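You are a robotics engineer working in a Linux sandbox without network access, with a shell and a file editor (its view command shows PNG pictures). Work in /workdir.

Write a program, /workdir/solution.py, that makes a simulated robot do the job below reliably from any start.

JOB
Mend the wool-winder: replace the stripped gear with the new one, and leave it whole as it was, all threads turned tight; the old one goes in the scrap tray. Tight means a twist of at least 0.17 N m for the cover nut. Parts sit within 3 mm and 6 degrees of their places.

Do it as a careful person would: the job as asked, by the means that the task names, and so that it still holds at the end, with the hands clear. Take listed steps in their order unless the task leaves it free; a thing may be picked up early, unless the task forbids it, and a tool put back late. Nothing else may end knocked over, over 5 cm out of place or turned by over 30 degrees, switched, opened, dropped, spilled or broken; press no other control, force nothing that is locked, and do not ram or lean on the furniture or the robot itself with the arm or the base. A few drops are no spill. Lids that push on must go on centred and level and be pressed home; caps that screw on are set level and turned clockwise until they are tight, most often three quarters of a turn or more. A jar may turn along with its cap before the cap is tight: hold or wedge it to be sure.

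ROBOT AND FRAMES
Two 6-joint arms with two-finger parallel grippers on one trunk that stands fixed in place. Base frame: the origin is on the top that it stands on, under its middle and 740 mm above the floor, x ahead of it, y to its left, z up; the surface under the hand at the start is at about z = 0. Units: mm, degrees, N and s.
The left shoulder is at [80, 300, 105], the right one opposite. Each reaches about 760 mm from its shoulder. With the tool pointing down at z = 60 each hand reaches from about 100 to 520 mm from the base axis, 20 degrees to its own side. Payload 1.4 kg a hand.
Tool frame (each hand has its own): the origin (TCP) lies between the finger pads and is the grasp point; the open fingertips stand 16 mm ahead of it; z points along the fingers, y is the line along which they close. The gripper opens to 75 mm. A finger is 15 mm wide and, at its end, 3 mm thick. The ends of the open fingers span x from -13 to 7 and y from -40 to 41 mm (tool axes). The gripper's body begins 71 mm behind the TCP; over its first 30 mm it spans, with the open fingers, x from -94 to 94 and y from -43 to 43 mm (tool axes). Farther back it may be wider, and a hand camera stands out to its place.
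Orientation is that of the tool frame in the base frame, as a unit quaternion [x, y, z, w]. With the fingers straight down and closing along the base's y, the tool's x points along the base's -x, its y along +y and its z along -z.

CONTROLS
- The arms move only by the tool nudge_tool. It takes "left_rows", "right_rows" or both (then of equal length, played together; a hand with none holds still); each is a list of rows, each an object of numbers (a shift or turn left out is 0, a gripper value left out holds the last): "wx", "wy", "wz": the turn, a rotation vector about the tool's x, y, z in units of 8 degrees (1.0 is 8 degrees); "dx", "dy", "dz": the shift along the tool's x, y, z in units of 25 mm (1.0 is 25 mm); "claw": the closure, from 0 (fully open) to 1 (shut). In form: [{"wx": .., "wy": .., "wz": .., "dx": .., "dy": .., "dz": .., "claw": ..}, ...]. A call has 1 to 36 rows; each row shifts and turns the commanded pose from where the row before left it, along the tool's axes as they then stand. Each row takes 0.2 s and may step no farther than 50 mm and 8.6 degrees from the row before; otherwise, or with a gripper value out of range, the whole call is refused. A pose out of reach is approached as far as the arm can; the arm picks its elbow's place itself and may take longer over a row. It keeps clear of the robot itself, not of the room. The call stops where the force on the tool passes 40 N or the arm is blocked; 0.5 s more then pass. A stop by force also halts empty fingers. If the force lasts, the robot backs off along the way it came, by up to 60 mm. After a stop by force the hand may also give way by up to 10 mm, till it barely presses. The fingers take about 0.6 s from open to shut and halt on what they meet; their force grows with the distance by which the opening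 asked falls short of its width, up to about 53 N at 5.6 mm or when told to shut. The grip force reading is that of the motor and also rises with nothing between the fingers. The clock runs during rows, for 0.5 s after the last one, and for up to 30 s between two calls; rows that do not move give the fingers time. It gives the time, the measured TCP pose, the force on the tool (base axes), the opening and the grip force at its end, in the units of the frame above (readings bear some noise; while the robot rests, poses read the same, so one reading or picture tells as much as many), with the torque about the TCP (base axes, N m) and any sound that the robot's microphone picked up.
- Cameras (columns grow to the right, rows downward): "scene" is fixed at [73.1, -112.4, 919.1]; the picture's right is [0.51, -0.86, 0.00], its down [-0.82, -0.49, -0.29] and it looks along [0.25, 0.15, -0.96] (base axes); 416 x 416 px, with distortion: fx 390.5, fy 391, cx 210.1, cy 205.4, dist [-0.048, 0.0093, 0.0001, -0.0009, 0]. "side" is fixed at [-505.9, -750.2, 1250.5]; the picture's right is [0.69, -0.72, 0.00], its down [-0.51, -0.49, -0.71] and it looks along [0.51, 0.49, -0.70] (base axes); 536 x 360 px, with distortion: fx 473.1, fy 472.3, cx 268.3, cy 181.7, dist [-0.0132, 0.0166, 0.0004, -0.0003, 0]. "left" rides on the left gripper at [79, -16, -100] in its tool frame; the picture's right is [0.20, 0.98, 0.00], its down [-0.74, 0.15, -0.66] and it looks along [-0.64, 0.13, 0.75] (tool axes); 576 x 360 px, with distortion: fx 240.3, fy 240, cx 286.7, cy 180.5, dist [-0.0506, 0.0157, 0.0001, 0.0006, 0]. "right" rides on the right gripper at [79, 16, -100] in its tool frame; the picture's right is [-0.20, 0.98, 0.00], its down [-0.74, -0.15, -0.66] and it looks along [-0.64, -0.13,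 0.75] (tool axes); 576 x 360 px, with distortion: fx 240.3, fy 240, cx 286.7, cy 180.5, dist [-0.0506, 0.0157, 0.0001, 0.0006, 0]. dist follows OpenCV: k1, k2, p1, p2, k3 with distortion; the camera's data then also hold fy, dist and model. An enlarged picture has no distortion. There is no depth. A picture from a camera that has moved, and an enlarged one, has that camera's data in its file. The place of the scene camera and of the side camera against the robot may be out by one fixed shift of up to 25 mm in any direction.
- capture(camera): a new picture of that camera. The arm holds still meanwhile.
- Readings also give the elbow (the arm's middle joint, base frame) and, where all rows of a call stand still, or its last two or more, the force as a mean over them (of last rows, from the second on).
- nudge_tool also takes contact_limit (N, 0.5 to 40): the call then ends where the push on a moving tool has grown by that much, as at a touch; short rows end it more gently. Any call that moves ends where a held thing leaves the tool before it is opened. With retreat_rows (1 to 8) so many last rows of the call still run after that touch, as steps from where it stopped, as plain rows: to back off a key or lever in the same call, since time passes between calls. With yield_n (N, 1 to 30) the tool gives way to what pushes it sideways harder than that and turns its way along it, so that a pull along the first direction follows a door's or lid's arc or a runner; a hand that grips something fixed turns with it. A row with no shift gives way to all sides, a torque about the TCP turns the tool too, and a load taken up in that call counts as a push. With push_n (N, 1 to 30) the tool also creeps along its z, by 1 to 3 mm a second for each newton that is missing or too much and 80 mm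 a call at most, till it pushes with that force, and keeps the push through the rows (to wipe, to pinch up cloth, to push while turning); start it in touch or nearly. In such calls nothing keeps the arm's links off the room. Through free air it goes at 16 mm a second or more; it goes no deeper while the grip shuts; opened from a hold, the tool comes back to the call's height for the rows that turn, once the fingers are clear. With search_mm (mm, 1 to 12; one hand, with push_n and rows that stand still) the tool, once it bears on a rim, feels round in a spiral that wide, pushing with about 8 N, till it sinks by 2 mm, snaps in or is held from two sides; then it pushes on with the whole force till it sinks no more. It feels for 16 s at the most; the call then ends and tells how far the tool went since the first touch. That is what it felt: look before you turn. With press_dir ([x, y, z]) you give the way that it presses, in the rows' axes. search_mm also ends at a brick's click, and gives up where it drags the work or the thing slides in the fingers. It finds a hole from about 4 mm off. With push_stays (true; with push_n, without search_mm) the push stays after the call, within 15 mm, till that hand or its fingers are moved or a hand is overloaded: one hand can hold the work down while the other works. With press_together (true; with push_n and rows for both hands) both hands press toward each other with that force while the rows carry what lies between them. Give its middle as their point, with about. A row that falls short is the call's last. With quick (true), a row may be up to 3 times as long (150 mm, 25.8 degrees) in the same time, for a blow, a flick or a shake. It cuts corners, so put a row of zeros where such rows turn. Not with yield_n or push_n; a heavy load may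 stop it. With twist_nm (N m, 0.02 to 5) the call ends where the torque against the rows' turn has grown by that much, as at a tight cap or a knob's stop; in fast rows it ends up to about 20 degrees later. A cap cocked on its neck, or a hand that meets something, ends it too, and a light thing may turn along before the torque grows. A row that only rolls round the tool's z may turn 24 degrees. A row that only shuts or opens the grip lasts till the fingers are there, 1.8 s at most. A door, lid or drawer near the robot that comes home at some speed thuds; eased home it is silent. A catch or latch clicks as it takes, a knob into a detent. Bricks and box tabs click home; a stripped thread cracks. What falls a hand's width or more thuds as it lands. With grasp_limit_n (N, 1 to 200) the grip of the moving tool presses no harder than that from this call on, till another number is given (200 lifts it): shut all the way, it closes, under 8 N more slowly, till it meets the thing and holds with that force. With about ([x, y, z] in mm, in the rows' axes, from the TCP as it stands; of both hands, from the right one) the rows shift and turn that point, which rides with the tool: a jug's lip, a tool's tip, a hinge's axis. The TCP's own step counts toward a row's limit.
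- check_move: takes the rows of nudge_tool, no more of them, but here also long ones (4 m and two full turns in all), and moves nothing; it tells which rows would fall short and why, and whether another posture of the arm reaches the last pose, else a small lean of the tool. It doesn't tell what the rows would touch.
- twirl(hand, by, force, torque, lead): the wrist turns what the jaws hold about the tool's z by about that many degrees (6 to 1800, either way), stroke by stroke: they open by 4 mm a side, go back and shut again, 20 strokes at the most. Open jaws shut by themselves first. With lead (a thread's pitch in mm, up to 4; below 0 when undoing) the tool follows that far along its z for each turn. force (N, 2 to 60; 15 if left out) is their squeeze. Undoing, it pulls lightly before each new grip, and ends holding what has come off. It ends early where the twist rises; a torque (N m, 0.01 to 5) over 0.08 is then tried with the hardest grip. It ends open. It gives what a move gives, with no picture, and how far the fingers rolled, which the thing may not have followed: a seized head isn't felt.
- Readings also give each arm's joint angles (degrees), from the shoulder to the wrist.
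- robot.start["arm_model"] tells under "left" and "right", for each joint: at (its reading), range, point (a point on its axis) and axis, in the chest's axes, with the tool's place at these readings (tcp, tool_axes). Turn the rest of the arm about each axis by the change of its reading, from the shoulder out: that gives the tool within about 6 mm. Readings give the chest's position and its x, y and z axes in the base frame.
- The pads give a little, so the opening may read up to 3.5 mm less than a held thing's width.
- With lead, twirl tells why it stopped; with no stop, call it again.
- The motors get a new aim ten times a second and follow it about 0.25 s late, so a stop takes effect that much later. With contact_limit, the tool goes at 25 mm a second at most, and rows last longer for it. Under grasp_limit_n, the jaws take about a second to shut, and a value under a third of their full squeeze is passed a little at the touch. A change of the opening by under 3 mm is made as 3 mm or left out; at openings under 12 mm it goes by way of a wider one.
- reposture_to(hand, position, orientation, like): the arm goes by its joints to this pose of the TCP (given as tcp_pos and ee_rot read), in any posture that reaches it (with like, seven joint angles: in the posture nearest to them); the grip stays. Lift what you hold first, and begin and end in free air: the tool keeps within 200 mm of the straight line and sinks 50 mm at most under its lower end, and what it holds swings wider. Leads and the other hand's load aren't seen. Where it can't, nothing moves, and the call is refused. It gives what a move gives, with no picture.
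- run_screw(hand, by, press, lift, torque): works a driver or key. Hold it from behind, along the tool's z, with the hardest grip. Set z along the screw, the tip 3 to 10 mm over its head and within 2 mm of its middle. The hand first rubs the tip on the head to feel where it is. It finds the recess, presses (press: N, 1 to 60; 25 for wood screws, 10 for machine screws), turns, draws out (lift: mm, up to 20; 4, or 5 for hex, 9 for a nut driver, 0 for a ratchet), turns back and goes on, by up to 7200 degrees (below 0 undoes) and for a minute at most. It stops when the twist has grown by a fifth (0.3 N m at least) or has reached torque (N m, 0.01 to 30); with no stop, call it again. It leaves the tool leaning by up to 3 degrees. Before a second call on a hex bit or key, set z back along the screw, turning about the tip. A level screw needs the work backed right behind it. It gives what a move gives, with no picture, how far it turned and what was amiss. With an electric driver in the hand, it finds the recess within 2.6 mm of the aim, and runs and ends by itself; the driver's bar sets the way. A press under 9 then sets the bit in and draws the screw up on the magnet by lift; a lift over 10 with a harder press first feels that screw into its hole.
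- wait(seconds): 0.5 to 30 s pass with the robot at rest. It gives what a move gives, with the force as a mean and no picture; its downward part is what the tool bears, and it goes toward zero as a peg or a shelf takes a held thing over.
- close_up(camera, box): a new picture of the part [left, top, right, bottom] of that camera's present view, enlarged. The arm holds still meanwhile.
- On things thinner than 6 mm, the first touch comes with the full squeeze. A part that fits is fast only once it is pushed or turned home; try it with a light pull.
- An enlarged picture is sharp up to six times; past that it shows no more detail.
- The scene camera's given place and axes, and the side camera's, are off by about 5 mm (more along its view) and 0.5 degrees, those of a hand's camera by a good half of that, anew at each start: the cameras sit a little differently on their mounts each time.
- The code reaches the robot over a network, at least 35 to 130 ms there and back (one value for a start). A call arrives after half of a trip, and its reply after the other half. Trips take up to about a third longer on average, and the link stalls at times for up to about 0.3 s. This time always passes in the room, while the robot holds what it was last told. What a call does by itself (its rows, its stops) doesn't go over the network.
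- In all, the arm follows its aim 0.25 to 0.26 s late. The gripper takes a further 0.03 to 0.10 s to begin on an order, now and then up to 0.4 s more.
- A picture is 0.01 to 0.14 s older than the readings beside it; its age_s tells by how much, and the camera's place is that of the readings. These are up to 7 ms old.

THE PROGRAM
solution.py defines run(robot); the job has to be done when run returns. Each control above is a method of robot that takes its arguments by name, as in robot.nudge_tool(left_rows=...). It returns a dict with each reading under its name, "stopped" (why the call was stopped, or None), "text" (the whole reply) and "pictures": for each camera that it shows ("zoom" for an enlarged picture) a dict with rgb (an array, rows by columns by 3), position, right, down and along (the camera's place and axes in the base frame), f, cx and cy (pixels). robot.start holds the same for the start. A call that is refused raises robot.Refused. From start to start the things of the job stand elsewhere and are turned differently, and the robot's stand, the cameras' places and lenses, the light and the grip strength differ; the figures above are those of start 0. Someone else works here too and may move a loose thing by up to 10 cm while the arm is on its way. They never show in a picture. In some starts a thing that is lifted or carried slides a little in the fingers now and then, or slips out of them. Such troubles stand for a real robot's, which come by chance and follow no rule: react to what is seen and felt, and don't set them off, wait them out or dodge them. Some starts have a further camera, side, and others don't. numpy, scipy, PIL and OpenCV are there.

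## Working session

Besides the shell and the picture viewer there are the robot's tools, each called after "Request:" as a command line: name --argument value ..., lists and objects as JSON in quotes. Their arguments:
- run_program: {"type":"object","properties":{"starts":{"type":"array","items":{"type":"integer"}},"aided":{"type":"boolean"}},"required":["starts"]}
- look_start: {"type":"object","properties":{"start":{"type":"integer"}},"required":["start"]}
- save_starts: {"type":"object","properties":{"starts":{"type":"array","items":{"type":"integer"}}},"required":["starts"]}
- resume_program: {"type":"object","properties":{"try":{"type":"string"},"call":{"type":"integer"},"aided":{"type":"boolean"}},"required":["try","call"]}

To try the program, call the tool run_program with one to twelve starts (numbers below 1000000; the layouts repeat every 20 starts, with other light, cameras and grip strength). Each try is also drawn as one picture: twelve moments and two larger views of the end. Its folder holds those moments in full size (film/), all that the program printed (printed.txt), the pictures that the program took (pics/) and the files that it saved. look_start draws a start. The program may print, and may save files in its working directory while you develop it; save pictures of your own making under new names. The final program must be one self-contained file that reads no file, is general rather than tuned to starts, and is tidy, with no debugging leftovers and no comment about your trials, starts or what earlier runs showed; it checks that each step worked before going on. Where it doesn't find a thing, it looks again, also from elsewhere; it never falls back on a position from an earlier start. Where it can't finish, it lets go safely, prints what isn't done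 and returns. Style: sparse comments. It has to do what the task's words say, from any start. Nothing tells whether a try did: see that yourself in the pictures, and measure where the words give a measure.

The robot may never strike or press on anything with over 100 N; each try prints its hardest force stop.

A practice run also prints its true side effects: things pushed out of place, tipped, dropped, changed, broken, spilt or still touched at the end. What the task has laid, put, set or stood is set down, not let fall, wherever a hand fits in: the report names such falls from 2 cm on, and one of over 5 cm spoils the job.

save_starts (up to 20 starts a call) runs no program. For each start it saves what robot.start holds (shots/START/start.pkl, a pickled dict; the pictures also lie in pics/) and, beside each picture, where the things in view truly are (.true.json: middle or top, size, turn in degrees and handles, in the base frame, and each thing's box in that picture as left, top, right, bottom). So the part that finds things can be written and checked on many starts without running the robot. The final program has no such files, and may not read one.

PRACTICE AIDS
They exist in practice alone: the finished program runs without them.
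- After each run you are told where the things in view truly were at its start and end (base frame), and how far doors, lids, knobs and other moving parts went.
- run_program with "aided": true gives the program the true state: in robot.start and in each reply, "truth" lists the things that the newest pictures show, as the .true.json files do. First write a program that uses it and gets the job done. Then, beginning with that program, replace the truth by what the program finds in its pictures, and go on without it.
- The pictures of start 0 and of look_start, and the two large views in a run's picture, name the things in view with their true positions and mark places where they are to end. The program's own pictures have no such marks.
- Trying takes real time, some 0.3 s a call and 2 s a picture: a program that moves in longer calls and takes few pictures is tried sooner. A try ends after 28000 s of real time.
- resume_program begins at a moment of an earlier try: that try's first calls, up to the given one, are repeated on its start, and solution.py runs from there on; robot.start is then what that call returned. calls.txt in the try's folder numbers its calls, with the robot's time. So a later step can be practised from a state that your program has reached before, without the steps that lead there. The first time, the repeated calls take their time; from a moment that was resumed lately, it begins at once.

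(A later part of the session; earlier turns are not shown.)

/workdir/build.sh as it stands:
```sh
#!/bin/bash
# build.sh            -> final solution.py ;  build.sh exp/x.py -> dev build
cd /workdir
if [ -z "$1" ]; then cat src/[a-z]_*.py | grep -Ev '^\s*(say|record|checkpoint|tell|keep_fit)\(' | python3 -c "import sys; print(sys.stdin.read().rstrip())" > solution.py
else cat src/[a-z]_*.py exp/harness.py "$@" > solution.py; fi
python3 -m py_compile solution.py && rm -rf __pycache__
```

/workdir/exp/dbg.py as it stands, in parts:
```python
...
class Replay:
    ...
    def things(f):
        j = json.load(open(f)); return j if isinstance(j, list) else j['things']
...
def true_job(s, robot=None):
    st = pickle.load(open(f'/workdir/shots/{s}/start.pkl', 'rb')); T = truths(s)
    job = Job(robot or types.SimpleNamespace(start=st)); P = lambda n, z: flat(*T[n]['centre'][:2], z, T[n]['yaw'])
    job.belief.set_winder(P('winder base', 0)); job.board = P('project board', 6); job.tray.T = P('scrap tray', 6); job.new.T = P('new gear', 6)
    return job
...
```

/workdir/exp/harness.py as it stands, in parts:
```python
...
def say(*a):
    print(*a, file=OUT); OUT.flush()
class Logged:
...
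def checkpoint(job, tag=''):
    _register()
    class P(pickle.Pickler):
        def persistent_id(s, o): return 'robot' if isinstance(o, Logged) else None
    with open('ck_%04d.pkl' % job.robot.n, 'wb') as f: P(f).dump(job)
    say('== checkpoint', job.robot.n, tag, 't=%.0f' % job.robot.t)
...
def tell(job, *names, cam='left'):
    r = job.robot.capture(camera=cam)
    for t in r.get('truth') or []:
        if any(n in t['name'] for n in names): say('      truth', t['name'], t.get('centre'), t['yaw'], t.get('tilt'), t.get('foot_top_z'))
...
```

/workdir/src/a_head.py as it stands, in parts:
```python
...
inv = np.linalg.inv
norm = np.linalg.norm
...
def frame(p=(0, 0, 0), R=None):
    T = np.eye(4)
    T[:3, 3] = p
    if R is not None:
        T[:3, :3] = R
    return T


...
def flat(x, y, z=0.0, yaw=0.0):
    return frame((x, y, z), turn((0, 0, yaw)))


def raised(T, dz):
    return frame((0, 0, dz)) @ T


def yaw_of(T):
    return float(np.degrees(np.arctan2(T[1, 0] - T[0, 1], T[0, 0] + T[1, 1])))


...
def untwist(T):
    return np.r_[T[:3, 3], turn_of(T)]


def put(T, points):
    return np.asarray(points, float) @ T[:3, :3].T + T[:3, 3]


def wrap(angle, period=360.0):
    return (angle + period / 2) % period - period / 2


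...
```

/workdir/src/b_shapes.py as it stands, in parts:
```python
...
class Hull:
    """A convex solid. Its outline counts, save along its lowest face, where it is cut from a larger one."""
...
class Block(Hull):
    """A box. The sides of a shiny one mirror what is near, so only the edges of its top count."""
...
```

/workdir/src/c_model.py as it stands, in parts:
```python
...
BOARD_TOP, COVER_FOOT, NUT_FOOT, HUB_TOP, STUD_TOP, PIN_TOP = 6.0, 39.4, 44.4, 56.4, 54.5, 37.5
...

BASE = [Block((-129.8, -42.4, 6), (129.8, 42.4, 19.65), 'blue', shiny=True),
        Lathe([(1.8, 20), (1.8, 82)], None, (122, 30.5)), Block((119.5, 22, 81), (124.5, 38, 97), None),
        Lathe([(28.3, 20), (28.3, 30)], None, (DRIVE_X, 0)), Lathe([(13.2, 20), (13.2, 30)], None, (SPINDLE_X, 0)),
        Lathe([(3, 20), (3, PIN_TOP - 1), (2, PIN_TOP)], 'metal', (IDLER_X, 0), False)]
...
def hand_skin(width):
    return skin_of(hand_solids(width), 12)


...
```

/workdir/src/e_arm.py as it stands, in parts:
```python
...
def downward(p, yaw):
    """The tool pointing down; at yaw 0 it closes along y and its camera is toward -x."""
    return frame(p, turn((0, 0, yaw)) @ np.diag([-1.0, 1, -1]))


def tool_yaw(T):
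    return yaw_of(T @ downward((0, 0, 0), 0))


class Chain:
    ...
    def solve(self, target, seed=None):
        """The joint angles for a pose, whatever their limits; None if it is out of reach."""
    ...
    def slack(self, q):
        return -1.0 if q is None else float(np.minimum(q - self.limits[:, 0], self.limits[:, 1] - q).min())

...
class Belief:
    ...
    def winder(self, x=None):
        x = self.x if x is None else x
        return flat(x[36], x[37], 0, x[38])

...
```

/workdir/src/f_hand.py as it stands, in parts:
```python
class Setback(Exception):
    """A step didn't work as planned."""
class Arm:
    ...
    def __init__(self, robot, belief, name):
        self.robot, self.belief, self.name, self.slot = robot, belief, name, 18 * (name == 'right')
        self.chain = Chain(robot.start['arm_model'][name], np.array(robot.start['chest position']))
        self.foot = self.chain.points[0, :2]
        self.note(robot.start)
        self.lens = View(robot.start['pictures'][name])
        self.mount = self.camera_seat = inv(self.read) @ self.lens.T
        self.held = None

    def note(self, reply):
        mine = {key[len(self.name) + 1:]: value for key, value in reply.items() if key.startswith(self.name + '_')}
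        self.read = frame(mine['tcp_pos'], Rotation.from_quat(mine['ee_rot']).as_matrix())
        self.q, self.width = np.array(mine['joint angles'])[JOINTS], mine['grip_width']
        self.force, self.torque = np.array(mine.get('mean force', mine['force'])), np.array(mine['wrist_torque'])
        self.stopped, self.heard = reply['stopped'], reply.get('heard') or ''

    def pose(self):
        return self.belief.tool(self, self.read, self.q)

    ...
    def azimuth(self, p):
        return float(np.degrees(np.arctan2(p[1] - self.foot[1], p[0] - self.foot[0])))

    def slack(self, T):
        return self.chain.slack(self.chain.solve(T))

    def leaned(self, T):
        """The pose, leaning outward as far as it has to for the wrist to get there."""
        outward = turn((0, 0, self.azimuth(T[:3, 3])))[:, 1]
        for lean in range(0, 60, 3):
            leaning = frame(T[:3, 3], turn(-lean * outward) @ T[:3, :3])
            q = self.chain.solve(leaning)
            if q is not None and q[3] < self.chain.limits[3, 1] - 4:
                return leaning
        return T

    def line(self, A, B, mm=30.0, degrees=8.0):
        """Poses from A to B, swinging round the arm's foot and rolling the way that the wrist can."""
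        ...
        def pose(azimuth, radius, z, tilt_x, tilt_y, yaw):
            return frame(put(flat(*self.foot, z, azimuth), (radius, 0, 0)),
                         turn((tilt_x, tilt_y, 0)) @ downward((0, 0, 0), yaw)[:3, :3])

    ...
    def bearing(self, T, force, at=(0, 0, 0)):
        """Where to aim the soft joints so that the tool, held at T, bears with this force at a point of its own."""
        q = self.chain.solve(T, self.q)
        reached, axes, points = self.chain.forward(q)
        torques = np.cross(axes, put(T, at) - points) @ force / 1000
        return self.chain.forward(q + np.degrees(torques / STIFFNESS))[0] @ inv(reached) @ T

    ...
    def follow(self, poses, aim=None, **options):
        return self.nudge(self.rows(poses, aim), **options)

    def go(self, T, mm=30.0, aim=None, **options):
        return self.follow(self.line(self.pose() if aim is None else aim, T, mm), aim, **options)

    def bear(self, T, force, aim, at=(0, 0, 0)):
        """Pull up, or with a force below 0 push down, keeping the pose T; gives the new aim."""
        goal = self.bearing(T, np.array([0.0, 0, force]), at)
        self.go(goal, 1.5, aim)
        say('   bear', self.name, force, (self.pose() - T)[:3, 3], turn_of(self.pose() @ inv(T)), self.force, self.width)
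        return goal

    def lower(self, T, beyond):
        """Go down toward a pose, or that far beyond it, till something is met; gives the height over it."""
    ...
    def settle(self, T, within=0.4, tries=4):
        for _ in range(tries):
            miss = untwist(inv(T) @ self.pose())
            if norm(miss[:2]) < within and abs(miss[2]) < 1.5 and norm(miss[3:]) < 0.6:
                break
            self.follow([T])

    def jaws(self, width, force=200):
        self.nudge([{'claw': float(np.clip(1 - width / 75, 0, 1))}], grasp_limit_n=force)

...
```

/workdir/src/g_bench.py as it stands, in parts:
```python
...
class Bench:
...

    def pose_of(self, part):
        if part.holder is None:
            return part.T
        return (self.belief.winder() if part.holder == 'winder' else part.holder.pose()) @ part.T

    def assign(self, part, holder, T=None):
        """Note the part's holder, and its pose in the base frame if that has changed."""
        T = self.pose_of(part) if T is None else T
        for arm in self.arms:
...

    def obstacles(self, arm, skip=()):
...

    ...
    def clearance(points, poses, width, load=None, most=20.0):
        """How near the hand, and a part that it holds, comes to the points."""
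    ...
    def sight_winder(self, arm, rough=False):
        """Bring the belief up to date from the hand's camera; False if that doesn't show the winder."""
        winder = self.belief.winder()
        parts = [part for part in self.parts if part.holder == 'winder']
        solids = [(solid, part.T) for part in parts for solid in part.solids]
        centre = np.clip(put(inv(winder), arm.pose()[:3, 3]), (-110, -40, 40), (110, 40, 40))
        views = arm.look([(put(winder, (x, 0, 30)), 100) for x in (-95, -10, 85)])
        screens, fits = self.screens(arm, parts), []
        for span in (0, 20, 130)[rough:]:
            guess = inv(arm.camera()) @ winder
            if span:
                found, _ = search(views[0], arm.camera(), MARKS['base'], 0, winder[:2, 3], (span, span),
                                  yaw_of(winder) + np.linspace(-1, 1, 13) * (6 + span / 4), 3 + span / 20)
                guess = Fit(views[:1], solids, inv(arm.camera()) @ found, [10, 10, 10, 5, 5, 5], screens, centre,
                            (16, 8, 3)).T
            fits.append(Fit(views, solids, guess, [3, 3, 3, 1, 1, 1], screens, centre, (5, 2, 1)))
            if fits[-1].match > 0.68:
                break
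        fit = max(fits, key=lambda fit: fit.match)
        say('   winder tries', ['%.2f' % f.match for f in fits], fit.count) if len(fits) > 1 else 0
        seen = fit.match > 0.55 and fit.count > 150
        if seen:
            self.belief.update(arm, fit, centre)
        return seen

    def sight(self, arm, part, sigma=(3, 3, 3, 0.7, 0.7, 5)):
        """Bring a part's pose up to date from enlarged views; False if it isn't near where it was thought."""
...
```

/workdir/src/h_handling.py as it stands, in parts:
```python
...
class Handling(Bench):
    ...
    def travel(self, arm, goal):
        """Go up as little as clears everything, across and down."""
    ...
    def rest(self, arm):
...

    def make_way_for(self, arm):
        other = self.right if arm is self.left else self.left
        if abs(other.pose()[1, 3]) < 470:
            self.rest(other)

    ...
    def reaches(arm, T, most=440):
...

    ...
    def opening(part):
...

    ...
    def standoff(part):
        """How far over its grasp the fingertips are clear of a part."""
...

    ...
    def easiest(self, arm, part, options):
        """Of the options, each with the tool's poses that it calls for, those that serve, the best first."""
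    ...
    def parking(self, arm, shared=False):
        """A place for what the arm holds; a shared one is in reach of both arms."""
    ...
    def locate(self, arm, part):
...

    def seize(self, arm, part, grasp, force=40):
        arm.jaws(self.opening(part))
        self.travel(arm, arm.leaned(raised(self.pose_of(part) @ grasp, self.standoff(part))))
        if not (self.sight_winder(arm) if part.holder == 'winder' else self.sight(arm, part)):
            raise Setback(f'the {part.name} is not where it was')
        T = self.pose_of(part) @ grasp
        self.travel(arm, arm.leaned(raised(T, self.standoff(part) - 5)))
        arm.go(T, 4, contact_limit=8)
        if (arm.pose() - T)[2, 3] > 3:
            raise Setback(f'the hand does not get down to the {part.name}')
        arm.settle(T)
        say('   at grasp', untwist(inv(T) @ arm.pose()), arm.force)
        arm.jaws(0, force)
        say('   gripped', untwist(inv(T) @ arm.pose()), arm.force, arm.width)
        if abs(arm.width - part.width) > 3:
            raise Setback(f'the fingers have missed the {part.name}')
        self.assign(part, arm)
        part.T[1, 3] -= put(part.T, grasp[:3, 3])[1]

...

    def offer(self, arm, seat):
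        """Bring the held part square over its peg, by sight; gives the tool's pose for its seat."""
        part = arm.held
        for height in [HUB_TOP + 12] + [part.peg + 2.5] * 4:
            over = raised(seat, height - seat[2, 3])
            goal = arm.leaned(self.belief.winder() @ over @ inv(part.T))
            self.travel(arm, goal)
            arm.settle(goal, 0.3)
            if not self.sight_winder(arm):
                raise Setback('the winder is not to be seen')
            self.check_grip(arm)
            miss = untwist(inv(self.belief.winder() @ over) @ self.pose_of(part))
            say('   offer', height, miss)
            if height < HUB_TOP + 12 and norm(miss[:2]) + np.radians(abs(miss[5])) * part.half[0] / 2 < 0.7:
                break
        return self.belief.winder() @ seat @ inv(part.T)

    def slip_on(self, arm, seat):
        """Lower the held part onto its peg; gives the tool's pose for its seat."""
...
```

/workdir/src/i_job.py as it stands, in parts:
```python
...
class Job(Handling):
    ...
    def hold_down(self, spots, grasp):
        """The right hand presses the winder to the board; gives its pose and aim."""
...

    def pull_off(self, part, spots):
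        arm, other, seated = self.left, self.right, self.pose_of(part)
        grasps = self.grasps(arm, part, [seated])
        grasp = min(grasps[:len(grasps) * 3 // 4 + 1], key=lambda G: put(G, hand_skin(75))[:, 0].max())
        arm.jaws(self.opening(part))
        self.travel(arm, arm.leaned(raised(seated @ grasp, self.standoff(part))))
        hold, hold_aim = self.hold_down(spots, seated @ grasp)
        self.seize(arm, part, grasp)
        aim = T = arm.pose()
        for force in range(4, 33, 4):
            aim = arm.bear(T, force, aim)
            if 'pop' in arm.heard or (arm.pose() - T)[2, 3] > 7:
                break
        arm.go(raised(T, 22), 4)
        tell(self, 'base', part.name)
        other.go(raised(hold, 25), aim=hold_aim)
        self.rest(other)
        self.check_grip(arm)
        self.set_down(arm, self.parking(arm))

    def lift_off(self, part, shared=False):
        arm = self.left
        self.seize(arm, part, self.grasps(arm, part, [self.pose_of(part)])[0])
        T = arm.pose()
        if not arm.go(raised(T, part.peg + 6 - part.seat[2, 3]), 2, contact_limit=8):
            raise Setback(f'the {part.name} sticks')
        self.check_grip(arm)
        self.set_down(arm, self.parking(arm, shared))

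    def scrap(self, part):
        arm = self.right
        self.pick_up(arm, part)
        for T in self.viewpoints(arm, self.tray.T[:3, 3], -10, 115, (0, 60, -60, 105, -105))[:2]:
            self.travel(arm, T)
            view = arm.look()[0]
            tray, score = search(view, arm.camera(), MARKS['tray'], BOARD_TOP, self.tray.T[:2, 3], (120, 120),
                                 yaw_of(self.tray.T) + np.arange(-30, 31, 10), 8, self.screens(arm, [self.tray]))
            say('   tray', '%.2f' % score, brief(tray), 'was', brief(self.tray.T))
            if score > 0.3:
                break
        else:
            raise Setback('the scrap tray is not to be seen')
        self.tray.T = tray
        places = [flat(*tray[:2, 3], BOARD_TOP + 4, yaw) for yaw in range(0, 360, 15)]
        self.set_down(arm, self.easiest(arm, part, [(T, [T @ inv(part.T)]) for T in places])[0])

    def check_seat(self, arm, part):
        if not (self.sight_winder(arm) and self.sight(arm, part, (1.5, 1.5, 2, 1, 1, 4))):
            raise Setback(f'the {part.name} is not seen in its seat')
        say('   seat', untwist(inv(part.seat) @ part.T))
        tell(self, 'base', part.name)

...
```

```bash
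cd /workdir && python3 - <<'E'
import re
def sub(path, a, b, count=1):
    s = open(path).read()
    assert a in s, (path, a)
    open(path, 'w').write(s.replace(a, b, count))

sub('src/c_model.py', "Block((119.5, 22, 81), (124.5, 38, 97), None),",
    "\n        Hull([(x, 30 + 8.2 * np.cos(a), 89 + 8.2 * np.sin(a)) for x in (120, 124) for a in np.arange(12) * np.pi / 6]),")
sub('src/c_model.py', "(122, 30.5)), \n", "(122, 30.5)),\n")
sub('src/f_hand.py', "self.stopped, self.heard = reply['stopped'], reply.get('heard') or ''",
    "self.stopped = reply['stopped']\n        self.heard += reply.get('heard') or ''")
sub('src/f_hand.py', "        self.note(robot.start)\n", "        self.held, self.heard = None, ''\n        self.note(robot.start)\n")
sub('src/f_hand.py', "inv(self.read) @ self.lens.T\n        self.held = None\n", "inv(self.read) @ self.lens.T\n")
sub('src/g_bench.py', "fits[-1].match > 0.68", "fits[-1].match > 0.6")
sub('src/g_bench.py', "seen = fit.match > 0.55 and", "seen = fit.match > 0.48 and")

s = open('src/h_handling.py').read()
a = s.index("    def seize(self"); b = s.index("    def offer(self")
s = s[:a] + '''    def approach(self, arm, part, grasp):
        """Bring the open fingers round a part, by sight."""
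        arm.jaws(self.opening(part))
        for _ in range(2):
            thought = self.pose_of(part)
            self.travel(arm, arm.leaned(raised(thought @ grasp, self.standoff(part))))
            if not (self.sight_winder(arm) if part.holder == 'winder' else self.sight(arm, part)):
                raise Setback(f'the {part.name} is not where it was')
            if norm((self.pose_of(part) - thought)[:3, 3]) < 6:
                break
        T = self.pose_of(part) @ grasp
        self.travel(arm, arm.leaned(raised(T, self.standoff(part) - 5)))
        for _ in range(2):
            arm.go(T, 4, contact_limit=8)
            if (arm.pose() - T)[2, 3] < 3:
                break
        else:
            raise Setback(f'the hand does not get down to the {part.name}')
        arm.settle(T)
        say('   at grasp', untwist(inv(T) @ arm.pose()), arm.force)

    @staticmethod
    def grip(arm, part, force):
        arm.jaws(0, force)
        if abs(arm.width - part.width) > 3:
            raise Setback(f'the fingers have missed the {part.name}')

    def seize(self, arm, part, grasp):
        self.approach(arm, part, grasp)
        self.grip(arm, part, 40)
        self.assign(part, arm)
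        part.T[1, 3] -= put(part.T, grasp[:3, 3])[1]

    def check_grip(self, arm):
        part = arm.held
        if not (self.sight(arm, part, (1.2, 1.2, 1.2, 1, 1, 4)) or self.sight(arm, part, (5, 5, 5, 8, 8, 8))):
            raise Setback(f'the {part.name} has shifted in the fingers')

    def pick_up(self, arm, part, place=None):
        """Take a loose part; if it lies too far off, the other arm fetches it first."""
        other = self.other(arm)
        if not self.reaches(arm, part.T):
            if not self.reaches(other, part.T):
                raise Setback(f'the {part.name} is out of reach')
            self.pick_up(other, part)
            self.set_down(other, self.parking(other, True))
        self.make_way_for(arm)
        self.locate(arm, part)
        self.seize(arm, part, self.grasps(arm, part, [part.T] + [place] * (place is not None))[0])
        arm.go(raised(arm.pose(), 16))
        self.check_grip(arm)

    def let_go(self, arm, holder):
        part = arm.held
        self.assign(part, holder)
        arm.jaws(self.opening(part))
        arm.go(raised(arm.pose(), self.standoff(part)))

    def set_down(self, arm, place):
        part = arm.held
        self.travel(arm, raised(place @ inv(part.T), 14))
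        self.check_grip(arm)
        T = place @ inv(part.T)
        self.travel(arm, raised(T, 8))
        if arm.lower(T, 14) > 6:
            raise Setback(f'something lies under the {part.name}')
        self.let_go(arm, None)
        if not self.sight(arm, part):
            raise Setback(f'the {part.name} does not stand where it was set')
        tell(self, part.name, cam=arm.name)

''' + s[b:]
s = s.replace("        other = self.right if arm is self.left else self.left\n        if abs(other.pose()[1, 3]) < 470:\n            self.rest(other)",
              "        if abs(self.other(arm).pose()[1, 3]) < 470:\n            self.rest(self.other(arm))")
open('src/h_handling.py', 'w').write(s)
sub('src/g_bench.py', "    def pose_of(self, part):", "    def other(self, arm):\n        return self.right if arm is self.left else self.left\n\n    def pose_of(self, part):")

s = open('src/i_job.py').read()
a = s.index("    def pull_off(self"); b = s.index("    def scrap(self"); c = s.index("    def check_seat(self")
s = s[:a] + '''    def pull_off(self, part, spots):
        if part.holder != 'winder':
            return
        arm, other, seated = self.left, self.right, self.pose_of(part)
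        grasps = self.grasps(arm, part, [seated])
        grasp = min(grasps[:len(grasps) * 3 // 4 + 1], key=lambda G: put(G, hand_skin(75))[:, 0].max())
        arm.jaws(self.opening(part))
        self.travel(arm, arm.leaned(raised(seated @ grasp, self.standoff(part))))
        if not self.sight_winder(arm) or norm((self.pose_of(part) - seated)[:3, 3]) > 10:
            raise Setback('the winder is not where it was')
        hold, hold_aim = self.hold_down(spots, seated @ grasp)
        self.seize(arm, part, grasp)
        aim = T = arm.pose()
        arm.heard = ''
        for force in range(4, 45, 4):
            aim = arm.bear(T, force, aim)
            if 'pop' in arm.heard or (arm.pose() - T)[2, 3] > 7 or arm.force[2] < -28:
                break
        if 'pop' not in arm.heard and arm.force[2] < -5:
            arm.go(T, 2, aim)
            self.let_go(arm, 'winder')
            part.T = part.seat
            raise Setback(f'the {part.name} does not come off')
        arm.go(raised(T, 22), 4)
        tell(self, 'base', part.name)
        other.go(raised(hold, 25), aim=hold_aim)
        self.rest(other)
        self.check_grip(arm)
        self.set_down(arm, self.parking(arm))

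    def lift_off(self, part, shared=False):
        if part.holder != 'winder':
            return
        arm = self.left
        self.make_way_for(arm)
        self.seize(arm, part, self.grasps(arm, part, [self.pose_of(part)])[0])
        clear = raised(arm.pose(), part.peg + 6 - part.seat[2, 3])
        if not any(arm.go(clear, 2, contact_limit=8) for _ in range(2)):
            self.let_go(arm, 'winder')
            raise Setback(f'the {part.name} sticks')
        self.check_grip(arm)
        self.set_down(arm, self.parking(arm, shared))

''' + s[b:c] + '''    def sits(self, part):
        """Whether the part, seen from the hand above it, is in its seat."""
        arm = self.left
        if not (self.sight_winder(arm) and self.sight(arm, part, (1.5, 1.5, 2, 1, 1, 4))):
            return False
        miss = untwist(inv(part.seat) @ part.T)
        say('   seat', miss)
        tell(self, 'base', part.name)
        return max(norm(miss[:2]), miss[2]) < 2.8 and norm(miss[3:5]) < 4

    def check_seat(self, part):
        if not self.sits(part):
            raise Setback(f'the {part.name} is not in its seat')
        part.T = part.seat @ flat(0, 0, 0, yaw_of(inv(part.seat) @ part.T))

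    def lay_on(self, part):
        arm = self.left
        self.lift_off(part)
        self.pick_up(arm, part, self.belief.winder() @ part.seat if part.period == 360 else None)
        seats = [part.seat @ flat(0, 0, 0, yaw) for yaw in range(0, 360, part.period)]
        self.slip_on(arm, self.easiest(arm, part, [(S, [self.belief.winder() @ S @ inv(part.T)]) for S in seats])[0])
        self.let_go(arm, 'winder')
        self.check_seat(part)

    def press_on(self, part):
        arm = self.left
        arm.heard = ''
        if part.holder == 'winder':
            self.seize(arm, part, self.grasps(arm, part, [self.pose_of(part)])[0])
            T = arm.pose()
        else:
            self.pick_up(arm, part, self.belief.winder() @ part.seat)
            T = self.slip_on(arm, part.seat)
        aim = arm.pose()
        for force in range(4, 37, 4):
            home = 'snap' in arm.heard
            aim = arm.bear(raised(T, (arm.pose() - T)[2, 3]), -force, aim)
            if home or arm.force[2] > 29:
                break
        arm.go(T, 2, aim)
        self.let_go(arm, 'winder')
        self.check_seat(part)

    def nut_grasp(self, nut, sense, firm):
        """The pose from which the hand can turn a nut farthest one way, and by how much.

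        Light grips stay high enough for the fingers to pass over the yarn guide.
        """
        arm, points, best, span = self.left, self.obstacles(self.left, [nut]), [], []
        rise = max(nut.T[2, 3] - NUT_FOOT, 0) if nut.holder == 'winder' else THREAD
        p = put(self.belief.winder() @ nut.seat, (0, 0, max(nut.grip + rise, 0 if firm else 26)))
        for yaw in arm.azimuth(p) + sense * np.arange(-120, 121, 4):
            T = downward(p, yaw)
            span = span + [yaw] if self.clearance(points, [T], nut.width + 10) > 3 and arm.slack(T) > 6 else []
            best = max(best, span, key=len)
        if len(best) < 8:
            raise Setback('the hand has no room to turn the cover nut')
        return downward(p, best[0]), best[-1] - best[0]

    def grip_nut(self, nut, sense, firm):
        arm = self.left
        T, by = self.nut_grasp(nut, sense, firm)
        arm.jaws(nut.width + 10)
        over = [raised(P, max(arm.pose()[2, 3], T[2, 3]) - P[2, 3]) for P in (arm.pose(), T)]
        arm.follow([over[0], *arm.line(*over), T])
        arm.settle(T, 0.8, 2)
        self.grip(arm, nut, 200 if firm else 25)
        return T, by

    def turn_nut(self, nut, T, by, push=0.0, **options):
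        """Turn the gripped nut from the tool's pose T along its thread; gives the last pose aimed at."""
        arm, stud = self.left, frame(put(self.belief.winder(), nut.seat[:3, 3]))
        poses = [stud @ flat(0, 0, PITCH * angle / 360, angle) @ inv(stud) @ T
                 for angle in np.linspace(0, by, int(abs(by) / 8.2) + 2)[1:]]
        arm.follow([arm.bearing(P, np.array([0, 0, -push])) for P in poses] if push else poses, T, **options)
        turned = by / 2 + wrap(tool_yaw(arm.pose()) - tool_yaw(T) - by / 2)
        nut.T = nut.T @ flat(0, 0, PITCH * turned / 360, turned)
        say('   turned %.0f of %.0f rise %.2f' % (turned, by, nut.T[2, 3] - NUT_FOOT), (arm.pose() - poses[-1])[:3, 3], arm.force, arm.torque, arm.width)
        return poses[-1]

    def nut_comes_off(self, T):
        arm = self.left
        aim = arm.bear(T, 7, T)
        if arm.force[2] > -3 and any(arm.go(raised(T, 12), 1.2, contact_limit=4) for _ in range(2)):
            return True
        arm.go(T, 2, None if arm.stopped else aim)
        return False

    def unscrew(self, nut):
        if nut.holder != 'winder':
            return
        arm, firm = self.left, True
        self.make_way_for(arm)
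        self.approach(arm, nut, inv(self.pose_of(nut)) @ self.nut_grasp(nut, 1, True)[0])
        for _ in range(24):
            T = self.turn_nut(nut, *self.grip_nut(nut, 1, firm))
            firm = arm.torque[2] < -0.18
            nut.T[2, 3] = NUT_FOOT if firm else min(nut.T[2, 3], NUT_FOOT + THREAD)
            if nut.T[2, 3] > NUT_FOOT + THREAD - 0.3 and self.nut_comes_off(T):
                break
        else:
            raise Setback('the cover nut does not come off')
        self.assign(nut, arm, raised(self.pose_of(nut), (arm.pose() - T)[2, 3]))
        arm.jaws(0, 40)
        self.check_grip(arm)
        self.set_down(arm, self.parking(arm))

    def tighten(self, nut, idle):
        """Creep on till the twist, less what the wrist reads when idle, is well over the one asked."""
        arm, felt = self.left, [0, 0]
        T, by = self.grip_nut(nut, -1, True)
        for step in range(int(-by / 2.5)):
            T = self.turn_nut(nut, T, -2.5)
            felt.append(arm.torque[2] - idle)
            if np.mean(felt[-3:]) > 1.5 * TIGHT:
                return True
            if step > 10 and np.mean(felt[-3:]) < 0.4 * TIGHT or step > 24:
                break
        return False

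    def screw_on(self, nut):
        arm, idle = self.left, []
        if nut.holder == 'winder':
            nut.T = raised(nut.seat, np.clip(nut.T[2, 3] - NUT_FOOT, 0, THREAD))
            self.unscrew(nut)
        self.pick_up(arm, nut)
        T, by = self.nut_grasp(nut, -1, False)
        seat = nut.seat @ flat(0, 0, 0, tool_yaw(T) - 4 - tool_yaw(self.belief.winder() @ nut.seat @ inv(nut.T)))
        T = self.slip_on(arm, seat)
        T, by = raised(T, (arm.pose() - T)[2, 3]), by + 4
        self.assign(nut, 'winder', self.belief.winder() @ raised(seat, THREAD))
        for stroke in range(24):
            self.turn_nut(nut, T, by, 3.0 * (stroke < 2), twist_nm=0.13)
            if not arm.stopped and arm.torque[2] < 0.18:
                idle.append(arm.torque[2])
            elif self.tighten(nut, np.median(idle or [0.05])):
                break
            T, by = self.grip_nut(nut, -1, False)
        else:
            raise Setback('the cover nut does not get tight')
        arm.jaws(nut.width + 10)
        arm.go(raised(arm.pose(), self.standoff(nut)))
        nut.T[2, 3] = NUT_FOOT
        self.check_seat(nut)

    def recover(self):
        """Get the hands free and away, and find the winder again."""
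        for arm in self.arms:
            if arm.held and arm.width < arm.held.width - 5:
                part, T = arm.held, self.pose_of(arm.held)
                self.assign(part, None, flat(*T[:2, 3], BOARD_TOP, yaw_of(T)))
                checkpoint(self, 'dropped ' + part.name)
            if not arm.held and arm.width > 3:
                arm.jaws(min(75, arm.width + 10))
            arm.go(arm.leaned(raised(arm.pose(), np.clip(150 - arm.pose()[2, 3], 0, 25))), 3, contact_limit=10)
        for arm in self.arms:
            if arm.held:
                self.make_way_for(arm)
                self.set_down(arm, self.parking(arm))

    def attempt(self, step, *things):
        for tries in range(5):
            try:
                if tries:
                    self.recover()
                say('=====', step.__name__, getattr(things[0], 'name', '') if things else '', 'n', self.robot.n, 't %.0f' % self.robot.t, time.strftime('%H:%M:%S'))
                step(*things)
                checkpoint(self, step.__name__)
                return True
            except (Setback, self.robot.Refused) as trouble:
                print('Setback:', trouble)
                say('SETBACK', trouble); tell(self, ''); checkpoint(self, 'setback')
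        return False

    def plan(self):
        return [('find the things', self.prepare),
                ('take the cone off', self.pull_off, self.cone, [(112, -8, 19.7)]),
                ('take the hand wheel off', self.pull_off, self.wheel, [(47, 0, NUT_FOOT), (76, 0, NUT_FOOT + 18)]),
                *[('undo a cover nut', self.unscrew, nut) for nut in self.nuts],
                ('take the cover off', self.lift_off, self.cover),
                ('take the stripped gear out', self.lift_off, self.old, True),
                ('put it in the scrap tray', self.scrap, self.old),
                ('fit the new gear', self.lay_on, self.new),
                ('put the cover on', self.lay_on, self.cover),
                *[('screw a cover nut tight', self.screw_on, nut) for nut in self.nuts],
                ('press the hand wheel on', self.press_on, self.wheel),
                ('press the cone on', self.press_on, self.cone)]

    def withdraw(self):
        for arm in self.arms:
            self.rest(arm)

    def work(self, steps):
        while steps and self.attempt(*steps[0][1:]):
            steps.pop(0)
        if steps:
            print('Not done:', '; '.join(step[0] for step in steps))
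            self.attempt(self.recover)
        self.attempt(self.withdraw)


def run(robot):
    job = Job(robot)
    job.work(job.plan())
'''
open('src/i_job.py', 'w').write(s)
sub('src/c_model.py', "\nBASE = [", "PITCH, THREAD, TIGHT = 1.0, 6.7, 0.17\n\nBASE = [")
E
sed -n 1,14p src/c_model.py
cat > exp/e9.py <<'E'

def run(robot):
    job = Job(Logged(robot))
    job.work(job.plan()[:3])
E
./build.sh exp/e9.py && cat > /tmp/g.py <<'E'
exec(open('/workdir/exp/dbg.py').read())
for s in range(20):
    job=true_job(s); out=[]
    for p in (job.cone, job.wheel): job.assign(p, None, flat(0,900,0))
    for nut in job.nuts:
        for firm in (True, False):
            t=time.time(); out.append(round(job.nut_grasp(nut,1,firm)[1]))
    print(s,out,'%.2f'%(time.time()-t))
E
python3 /tmp/g.py
```

```text
# ---------------------------------------------------------------- the things
# The winder's frame has x along the base toward the yarn guide and z up from the table.
# A part's own frame has its origin under its axis, at its foot.

BOARD_TOP, COVER_FOOT, NUT_FOOT, HUB_TOP, STUD_TOP, PIN_TOP = 6.0, 39.4, 44.4, 56.4, 54.5, 37.5
STUD_X, DRIVE_X, IDLER_X, SPINDLE_X, HANDLE_X = (-106.1, 76.0), -52.1, -7.15, 22.85, 1.0
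PITCH, THREAD, TIGHT = 1.0, 6.7, 0.17

BASE = [Block((-129.8, -42.4, 6), (129.8, 42.4, 19.65), 'blue', shiny=True),
        Lathe([(1.8, 20), (1.8, 82)], None, (122, 30.5)),
        Hull([(x, 30 + 8.2 * np.cos(a), 89 + 8.2 * np.sin(a)) for x in (120, 124) for a in np.arange(12) * np.pi / 6]),
        Lathe([(28.3, 20), (28.3, 30)], None, (DRIVE_X, 0)), Lathe([(13.2, 20), (13.2, 30)], None, (SPINDLE_X, 0)),
        Lathe([(3, 20), (3, PIN_TOP - 1), (2, PIN_TOP)], 'metal', (IDLER_X, 0), False)]
BASE += [Lathe(profile, look, (x, 0), False) for x in (DRIVE_X, SPINDLE_X) for profile, look in (
0 [240, 240, 68, 72] 0.13
1 [232, 232, 128, 132] 0.15
2 [240, 240, 88, 88] 0.10
3 [240, 240, 76, 80] 0.09
4 [240, 240, 76, 80] 0.10
5 [240, 240, 76, 80] 0.10
6 [240, 240, 88, 92] 0.12
7 [240, 240, 76, 76] 0.10
8 [240, 240, 68, 72] 0.10
9 [240, 240, 92, 96] 0.11
10 [240, 240, 80, 84] 0.10
11 [236, 236, 116, 120] 0.11
12 [240, 240, 92, 96] 0.10
13 [240, 240, 84, 88] 0.12
14 [232, 232, 104, 108] 0.10
15 [240, 240, 72, 76] 0.11
16 [240, 240, 68, 72] 0.10
17 [240, 240, 84, 88] 0.14
18 [232, 104, 112, 116] 0.14
19 [232, 232, 64, 56] 0.15
```

```bash
cd /workdir; cat > /tmp/g.py <<'E'
exec(open('/workdir/exp/dbg.py').read())
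for s,k in ((0,1),(18,0),(19,1)):
    job=true_job(s); arm=job.left
    for p in (job.cone, job.wheel): job.assign(p, None, flat(0,900,0))
    nut=job.nuts[k]; pts=job.obstacles(arm,[nut]); W=job.belief.winder()
    for g in (23,26,28):
        p=put(W@nut.seat,(0,0,g))
        for w in (34,30):
            print(s,g,w,np.round([job.clearance(pts,[downward(p,y)],w) for y in arm.azimuth(p)+np.arange(-120,121,8)],0))
    print('slack',np.round([arm.slack(downward(p,y)) for y in arm.azimuth(p)+np.arange(-120,121,8)]))
E
python3 /tmp/g.py
```

```text
0 23 34 [7. 7. 7. 7. 7. 7. 7. 7. 7. 3. 1. 2. 5. 7. 7. 7. 7. 7. 5. 2. 1. 5. 7. 7. 7. 7. 7. 7. 7. 7. 7.]
0 23 30 [7. 7. 7. 7. 7. 7. 7. 7. 7. 5. 2. 2. 5. 7. 7. 7. 7. 7. 5. 2. 2. 7. 7. 7. 7. 7. 7. 7. 7. 7. 7.]
0 26 34 [10. 10. 10. 10. 10. 10. 10. 10.  9.  4.  2.  5.  7.  9. 10. 10. 10.  9.  7.  4.  2.  7. 10. 10. 10. 10. 10. 10. 10. 10. 10.]
0 26 30 [10. 10. 10. 10. 10. 10. 10. 10. 10.  6.  4.  5.  7.  9. 10. 10. 10.  9.  7.  4.  4.  8. 10. 10. 10. 10. 10. 10. 10. 10. 10.]
0 28 34 [12. 12. 12. 12. 12. 12. 12. 12.  9.  5.  3.  6.  9. 11. 12. 12. 11. 10.  8.  6.  3.  7. 12. 12. 12. 12. 12. 12. 12. 12. 12.]
0 28 30 [12. 12. 12. 12. 12. 12. 12. 12. 11.  7.  5.  6.  9. 11. 12. 12. 11. 10.  8.  6.  4.  9. 12. 12. 12. 12. 12. 12. 12. 12. 12.]
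slack [ 4. 13. 21. 20. 19. 19. 18. 18. 17. 17. 16. 16. 15. 15. 15. 15. 15. 15. 15. 16. 16. 17. 17. 18. 18. 19. 20. 20. 21. 13.  4.]
18 23 34 [7. 7. 7. 7. 7. 7. 7. 7. 7. 7. 7. 7. 6. 6. 6. 6. 6. 6. 6. 6. 6. 6. 6. 7. 7. 7. 7. 7. 7. 7. 7.]
18 23 30 [7. 7. 7. 7. 7. 7. 7. 7. 7. 7. 7. 7. 6. 6. 6. 6. 6. 6. 6. 6. 6. 6. 6. 7. 7. 7. 7. 7. 7. 7. 7.]
18 26 34 [10. 10. 10. 10. 10. 10. 10. 10. 10. 10. 10. 10.  4.  3.  3.  4.  5.  5.  4.  4.  3.  4.  6. 10. 10. 10. 10. 10. 10. 10. 10.]
18 26 30 [10. 10. 10. 10. 10. 10. 10. 10. 10. 10. 10. 10.  4.  3.  3.  4.  5.  5.  4.  4.  4.  4.  6. 10. 10. 10. 10. 10. 10. 10. 10.]
18 28 34 [12. 12. 12. 12. 12. 12. 12. 12. 12. 12. 12. 11.  6.  5.  5.  6.  7.  6.  6.  6.  4.  6.  8. 12. 12. 12. 12. 12. 12. 12. 12.]
18 28 30 [12. 12. 12. 12. 12. 12. 12. 12. 12. 12. 12. 12.  6.  5.  5.  6.  7.  6.  6.  6.  5.  6.  8. 12. 12. 12. 12. 12. 12. 12. 12.]
slack [ 5. 14. 22. 24. 23. 23. 23. 23. 22. 22. 22. 22. 21. 21. 21. 21. 21. 21. 21. 22. 22. 22. 22. 23. 23. 23. 23. 24. 22. 14.  5.]
19 23 34 [7. 7. 7. 7. 7. 7. 7. 7. 3. 1. 3. 5. 7. 7. 7. 7. 6. 4. 2. 1. 6. 7. 7. 7. 7. 7. 7. 7. 7. 7. 7.]
19 23 30 [7. 7. 7. 7. 7. 7. 7. 7. 5. 2. 3. 5. 7. 7. 7. 7. 6. 4. 2. 2. 7. 7. 7. 7. 7. 7. 7. 7. 7. 7. 7.]
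19 26 34 [10. 10. 10. 10. 10. 10. 10.  8.  4.  2.  5.  7.  9. 10. 10. 10.  9.  7.  4.  3.  7. 10. 10. 10. 10. 10. 10. 10. 10. 10. 10.]
19 26 30 [10. 10. 10. 10. 10. 10. 10. 10.  6.  4.  5.  7.  9. 10. 10. 10.  9.  7.  4.  4.  9. 10. 10. 10. 10. 10. 10. 10. 10. 10. 10.]
19 28 34 [12. 12. 12. 12. 12. 12. 12.  9.  5.  3.  6.  9. 11. 12. 12. 11. 10.  8.  5.  3.  8. 12. 12. 12. 12. 12. 12. 12. 12. 12. 12.]
19 28 30 [12. 12. 12. 12. 12. 12. 12. 11.  7.  5.  6.  9. 11. 12. 12. 11. 10.  8.  5.  4.  9. 12. 12. 12. 12. 12. 12. 12. 12. 12. 12.]
slack [ 3. 12. 13. 12. 10.  9.  8.  7.  5.  4.  3.  1.  0. -1. -1. -1. -1. -1.  0.  1.  3.  4.  5.  7.  8.  9. 10. 12. 13. 12.  3.]
```

```bash
cd /workdir && cat > /tmp/sub.py <<'E'
def sub(path, a, b, count=1):
    path = '/workdir/' + path
    s = open(path).read()
    assert a in s, (path, a)
    open(path, 'w').write(s.replace(a, b, count))
E
python3 - <<'E'
exec(open('/tmp/sub.py').read())
sub('src/f_hand.py', "        return self.chain.slack(self.chain.solve(T))\n",
"""        \"\"\"How far the joints keep from their limits at a pose.\"\"\"
        q = self.chain.solve(T)
        return -1.0 if q is None else self.chain.slack(q - self.belief.x[self.slot:self.slot + 6])
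""")
sub('src/e_arm.py', "return -1.0 if q is None else float(np.minimum", "return float(np.minimum")
sub('src/f_hand.py', "if q is not None and q[3] < self.chain.limits[3, 1] - 4:", "if q is not None and q[3] - self.belief.x[self.slot + 3] < self.chain.limits[3, 1] - 3:")
sub('src/i_job.py', "nut.width + 10) > 3 and arm.slack(T) > 6", "nut.width + 8) > 2.5 and arm.slack(T) > 3.5")
sub('src/i_job.py', "arm.jaws(nut.width + 10)", "arm.jaws(nut.width + 8)", 5)
sub('src/i_job.py', """        for _ in range(24):
            T = self.turn_nut(nut, *self.grip_nut(nut, 1, firm))
""", """        while turned < 12 * 360:
            T, by = self.grip_nut(nut, 1, firm)
            T, turned = self.turn_nut(nut, T, by), turned + by
""")
sub('src/i_job.py', "arm, firm = self.left, True", "arm, firm, turned = self.left, True, 0")
sub('src/i_job.py', """        for stroke in range(24):
            self.turn_nut(nut, T, by, 3.0 * (stroke < 2), twist_nm=0.13)
""", """        while turned < 12 * 360:
            self.turn_nut(nut, T, by, 3.0 * (turned < 400), twist_nm=0.13)
            turned -= by
""")
sub('src/i_job.py', "arm, idle = self.left, []", "arm, idle, turned = self.left, [], 0")
E
cat > /tmp/g.py <<'E'
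exec(open('/workdir/exp/dbg.py').read())
for s in range(20):
    job=true_job(s); out=[]
    for p in (job.cone, job.wheel): job.assign(p, None, flat(0,900,0))
    for nut in job.nuts:
        for rise,firm in ((0,True),(0,False),(6.7,False)):
            nut.T=raised(nut.seat,rise); out.append(round(job.nut_grasp(nut,1,firm)[1]))
    print(s,out)
E
python3 /tmp/g.py; ./build.sh exp/e9.py
```

```text
0 [240, 240, 240, 76, 240, 240]
1 [240, 240, 240, 128, 240, 240]
2 [240, 240, 240, 92, 240, 240]
3 [240, 240, 240, 80, 240, 240]
4 [240, 240, 240, 84, 240, 240]
5 [240, 240, 240, 80, 144, 240]
6 [240, 240, 240, 92, 240, 240]
7 [240, 240, 240, 80, 240, 240]
8 [240, 240, 240, 72, 240, 240]
9 [240, 240, 240, 96, 240, 240]
10 [240, 240, 240, 84, 240, 240]
11 [240, 240, 240, 120, 240, 240]
12 [240, 240, 240, 96, 240, 240]
13 [240, 240, 240, 88, 240, 240]
14 [240, 240, 240, 112, 192, 240]
15 [240, 240, 240, 76, 240, 240]
16 [240, 240, 240, 76, 240, 240]
17 [240, 240, 240, 92, 240, 240]
18 [240, 240, 240, 116, 240, 240]
19 [240, 240, 240, 80, 72, 68]
```

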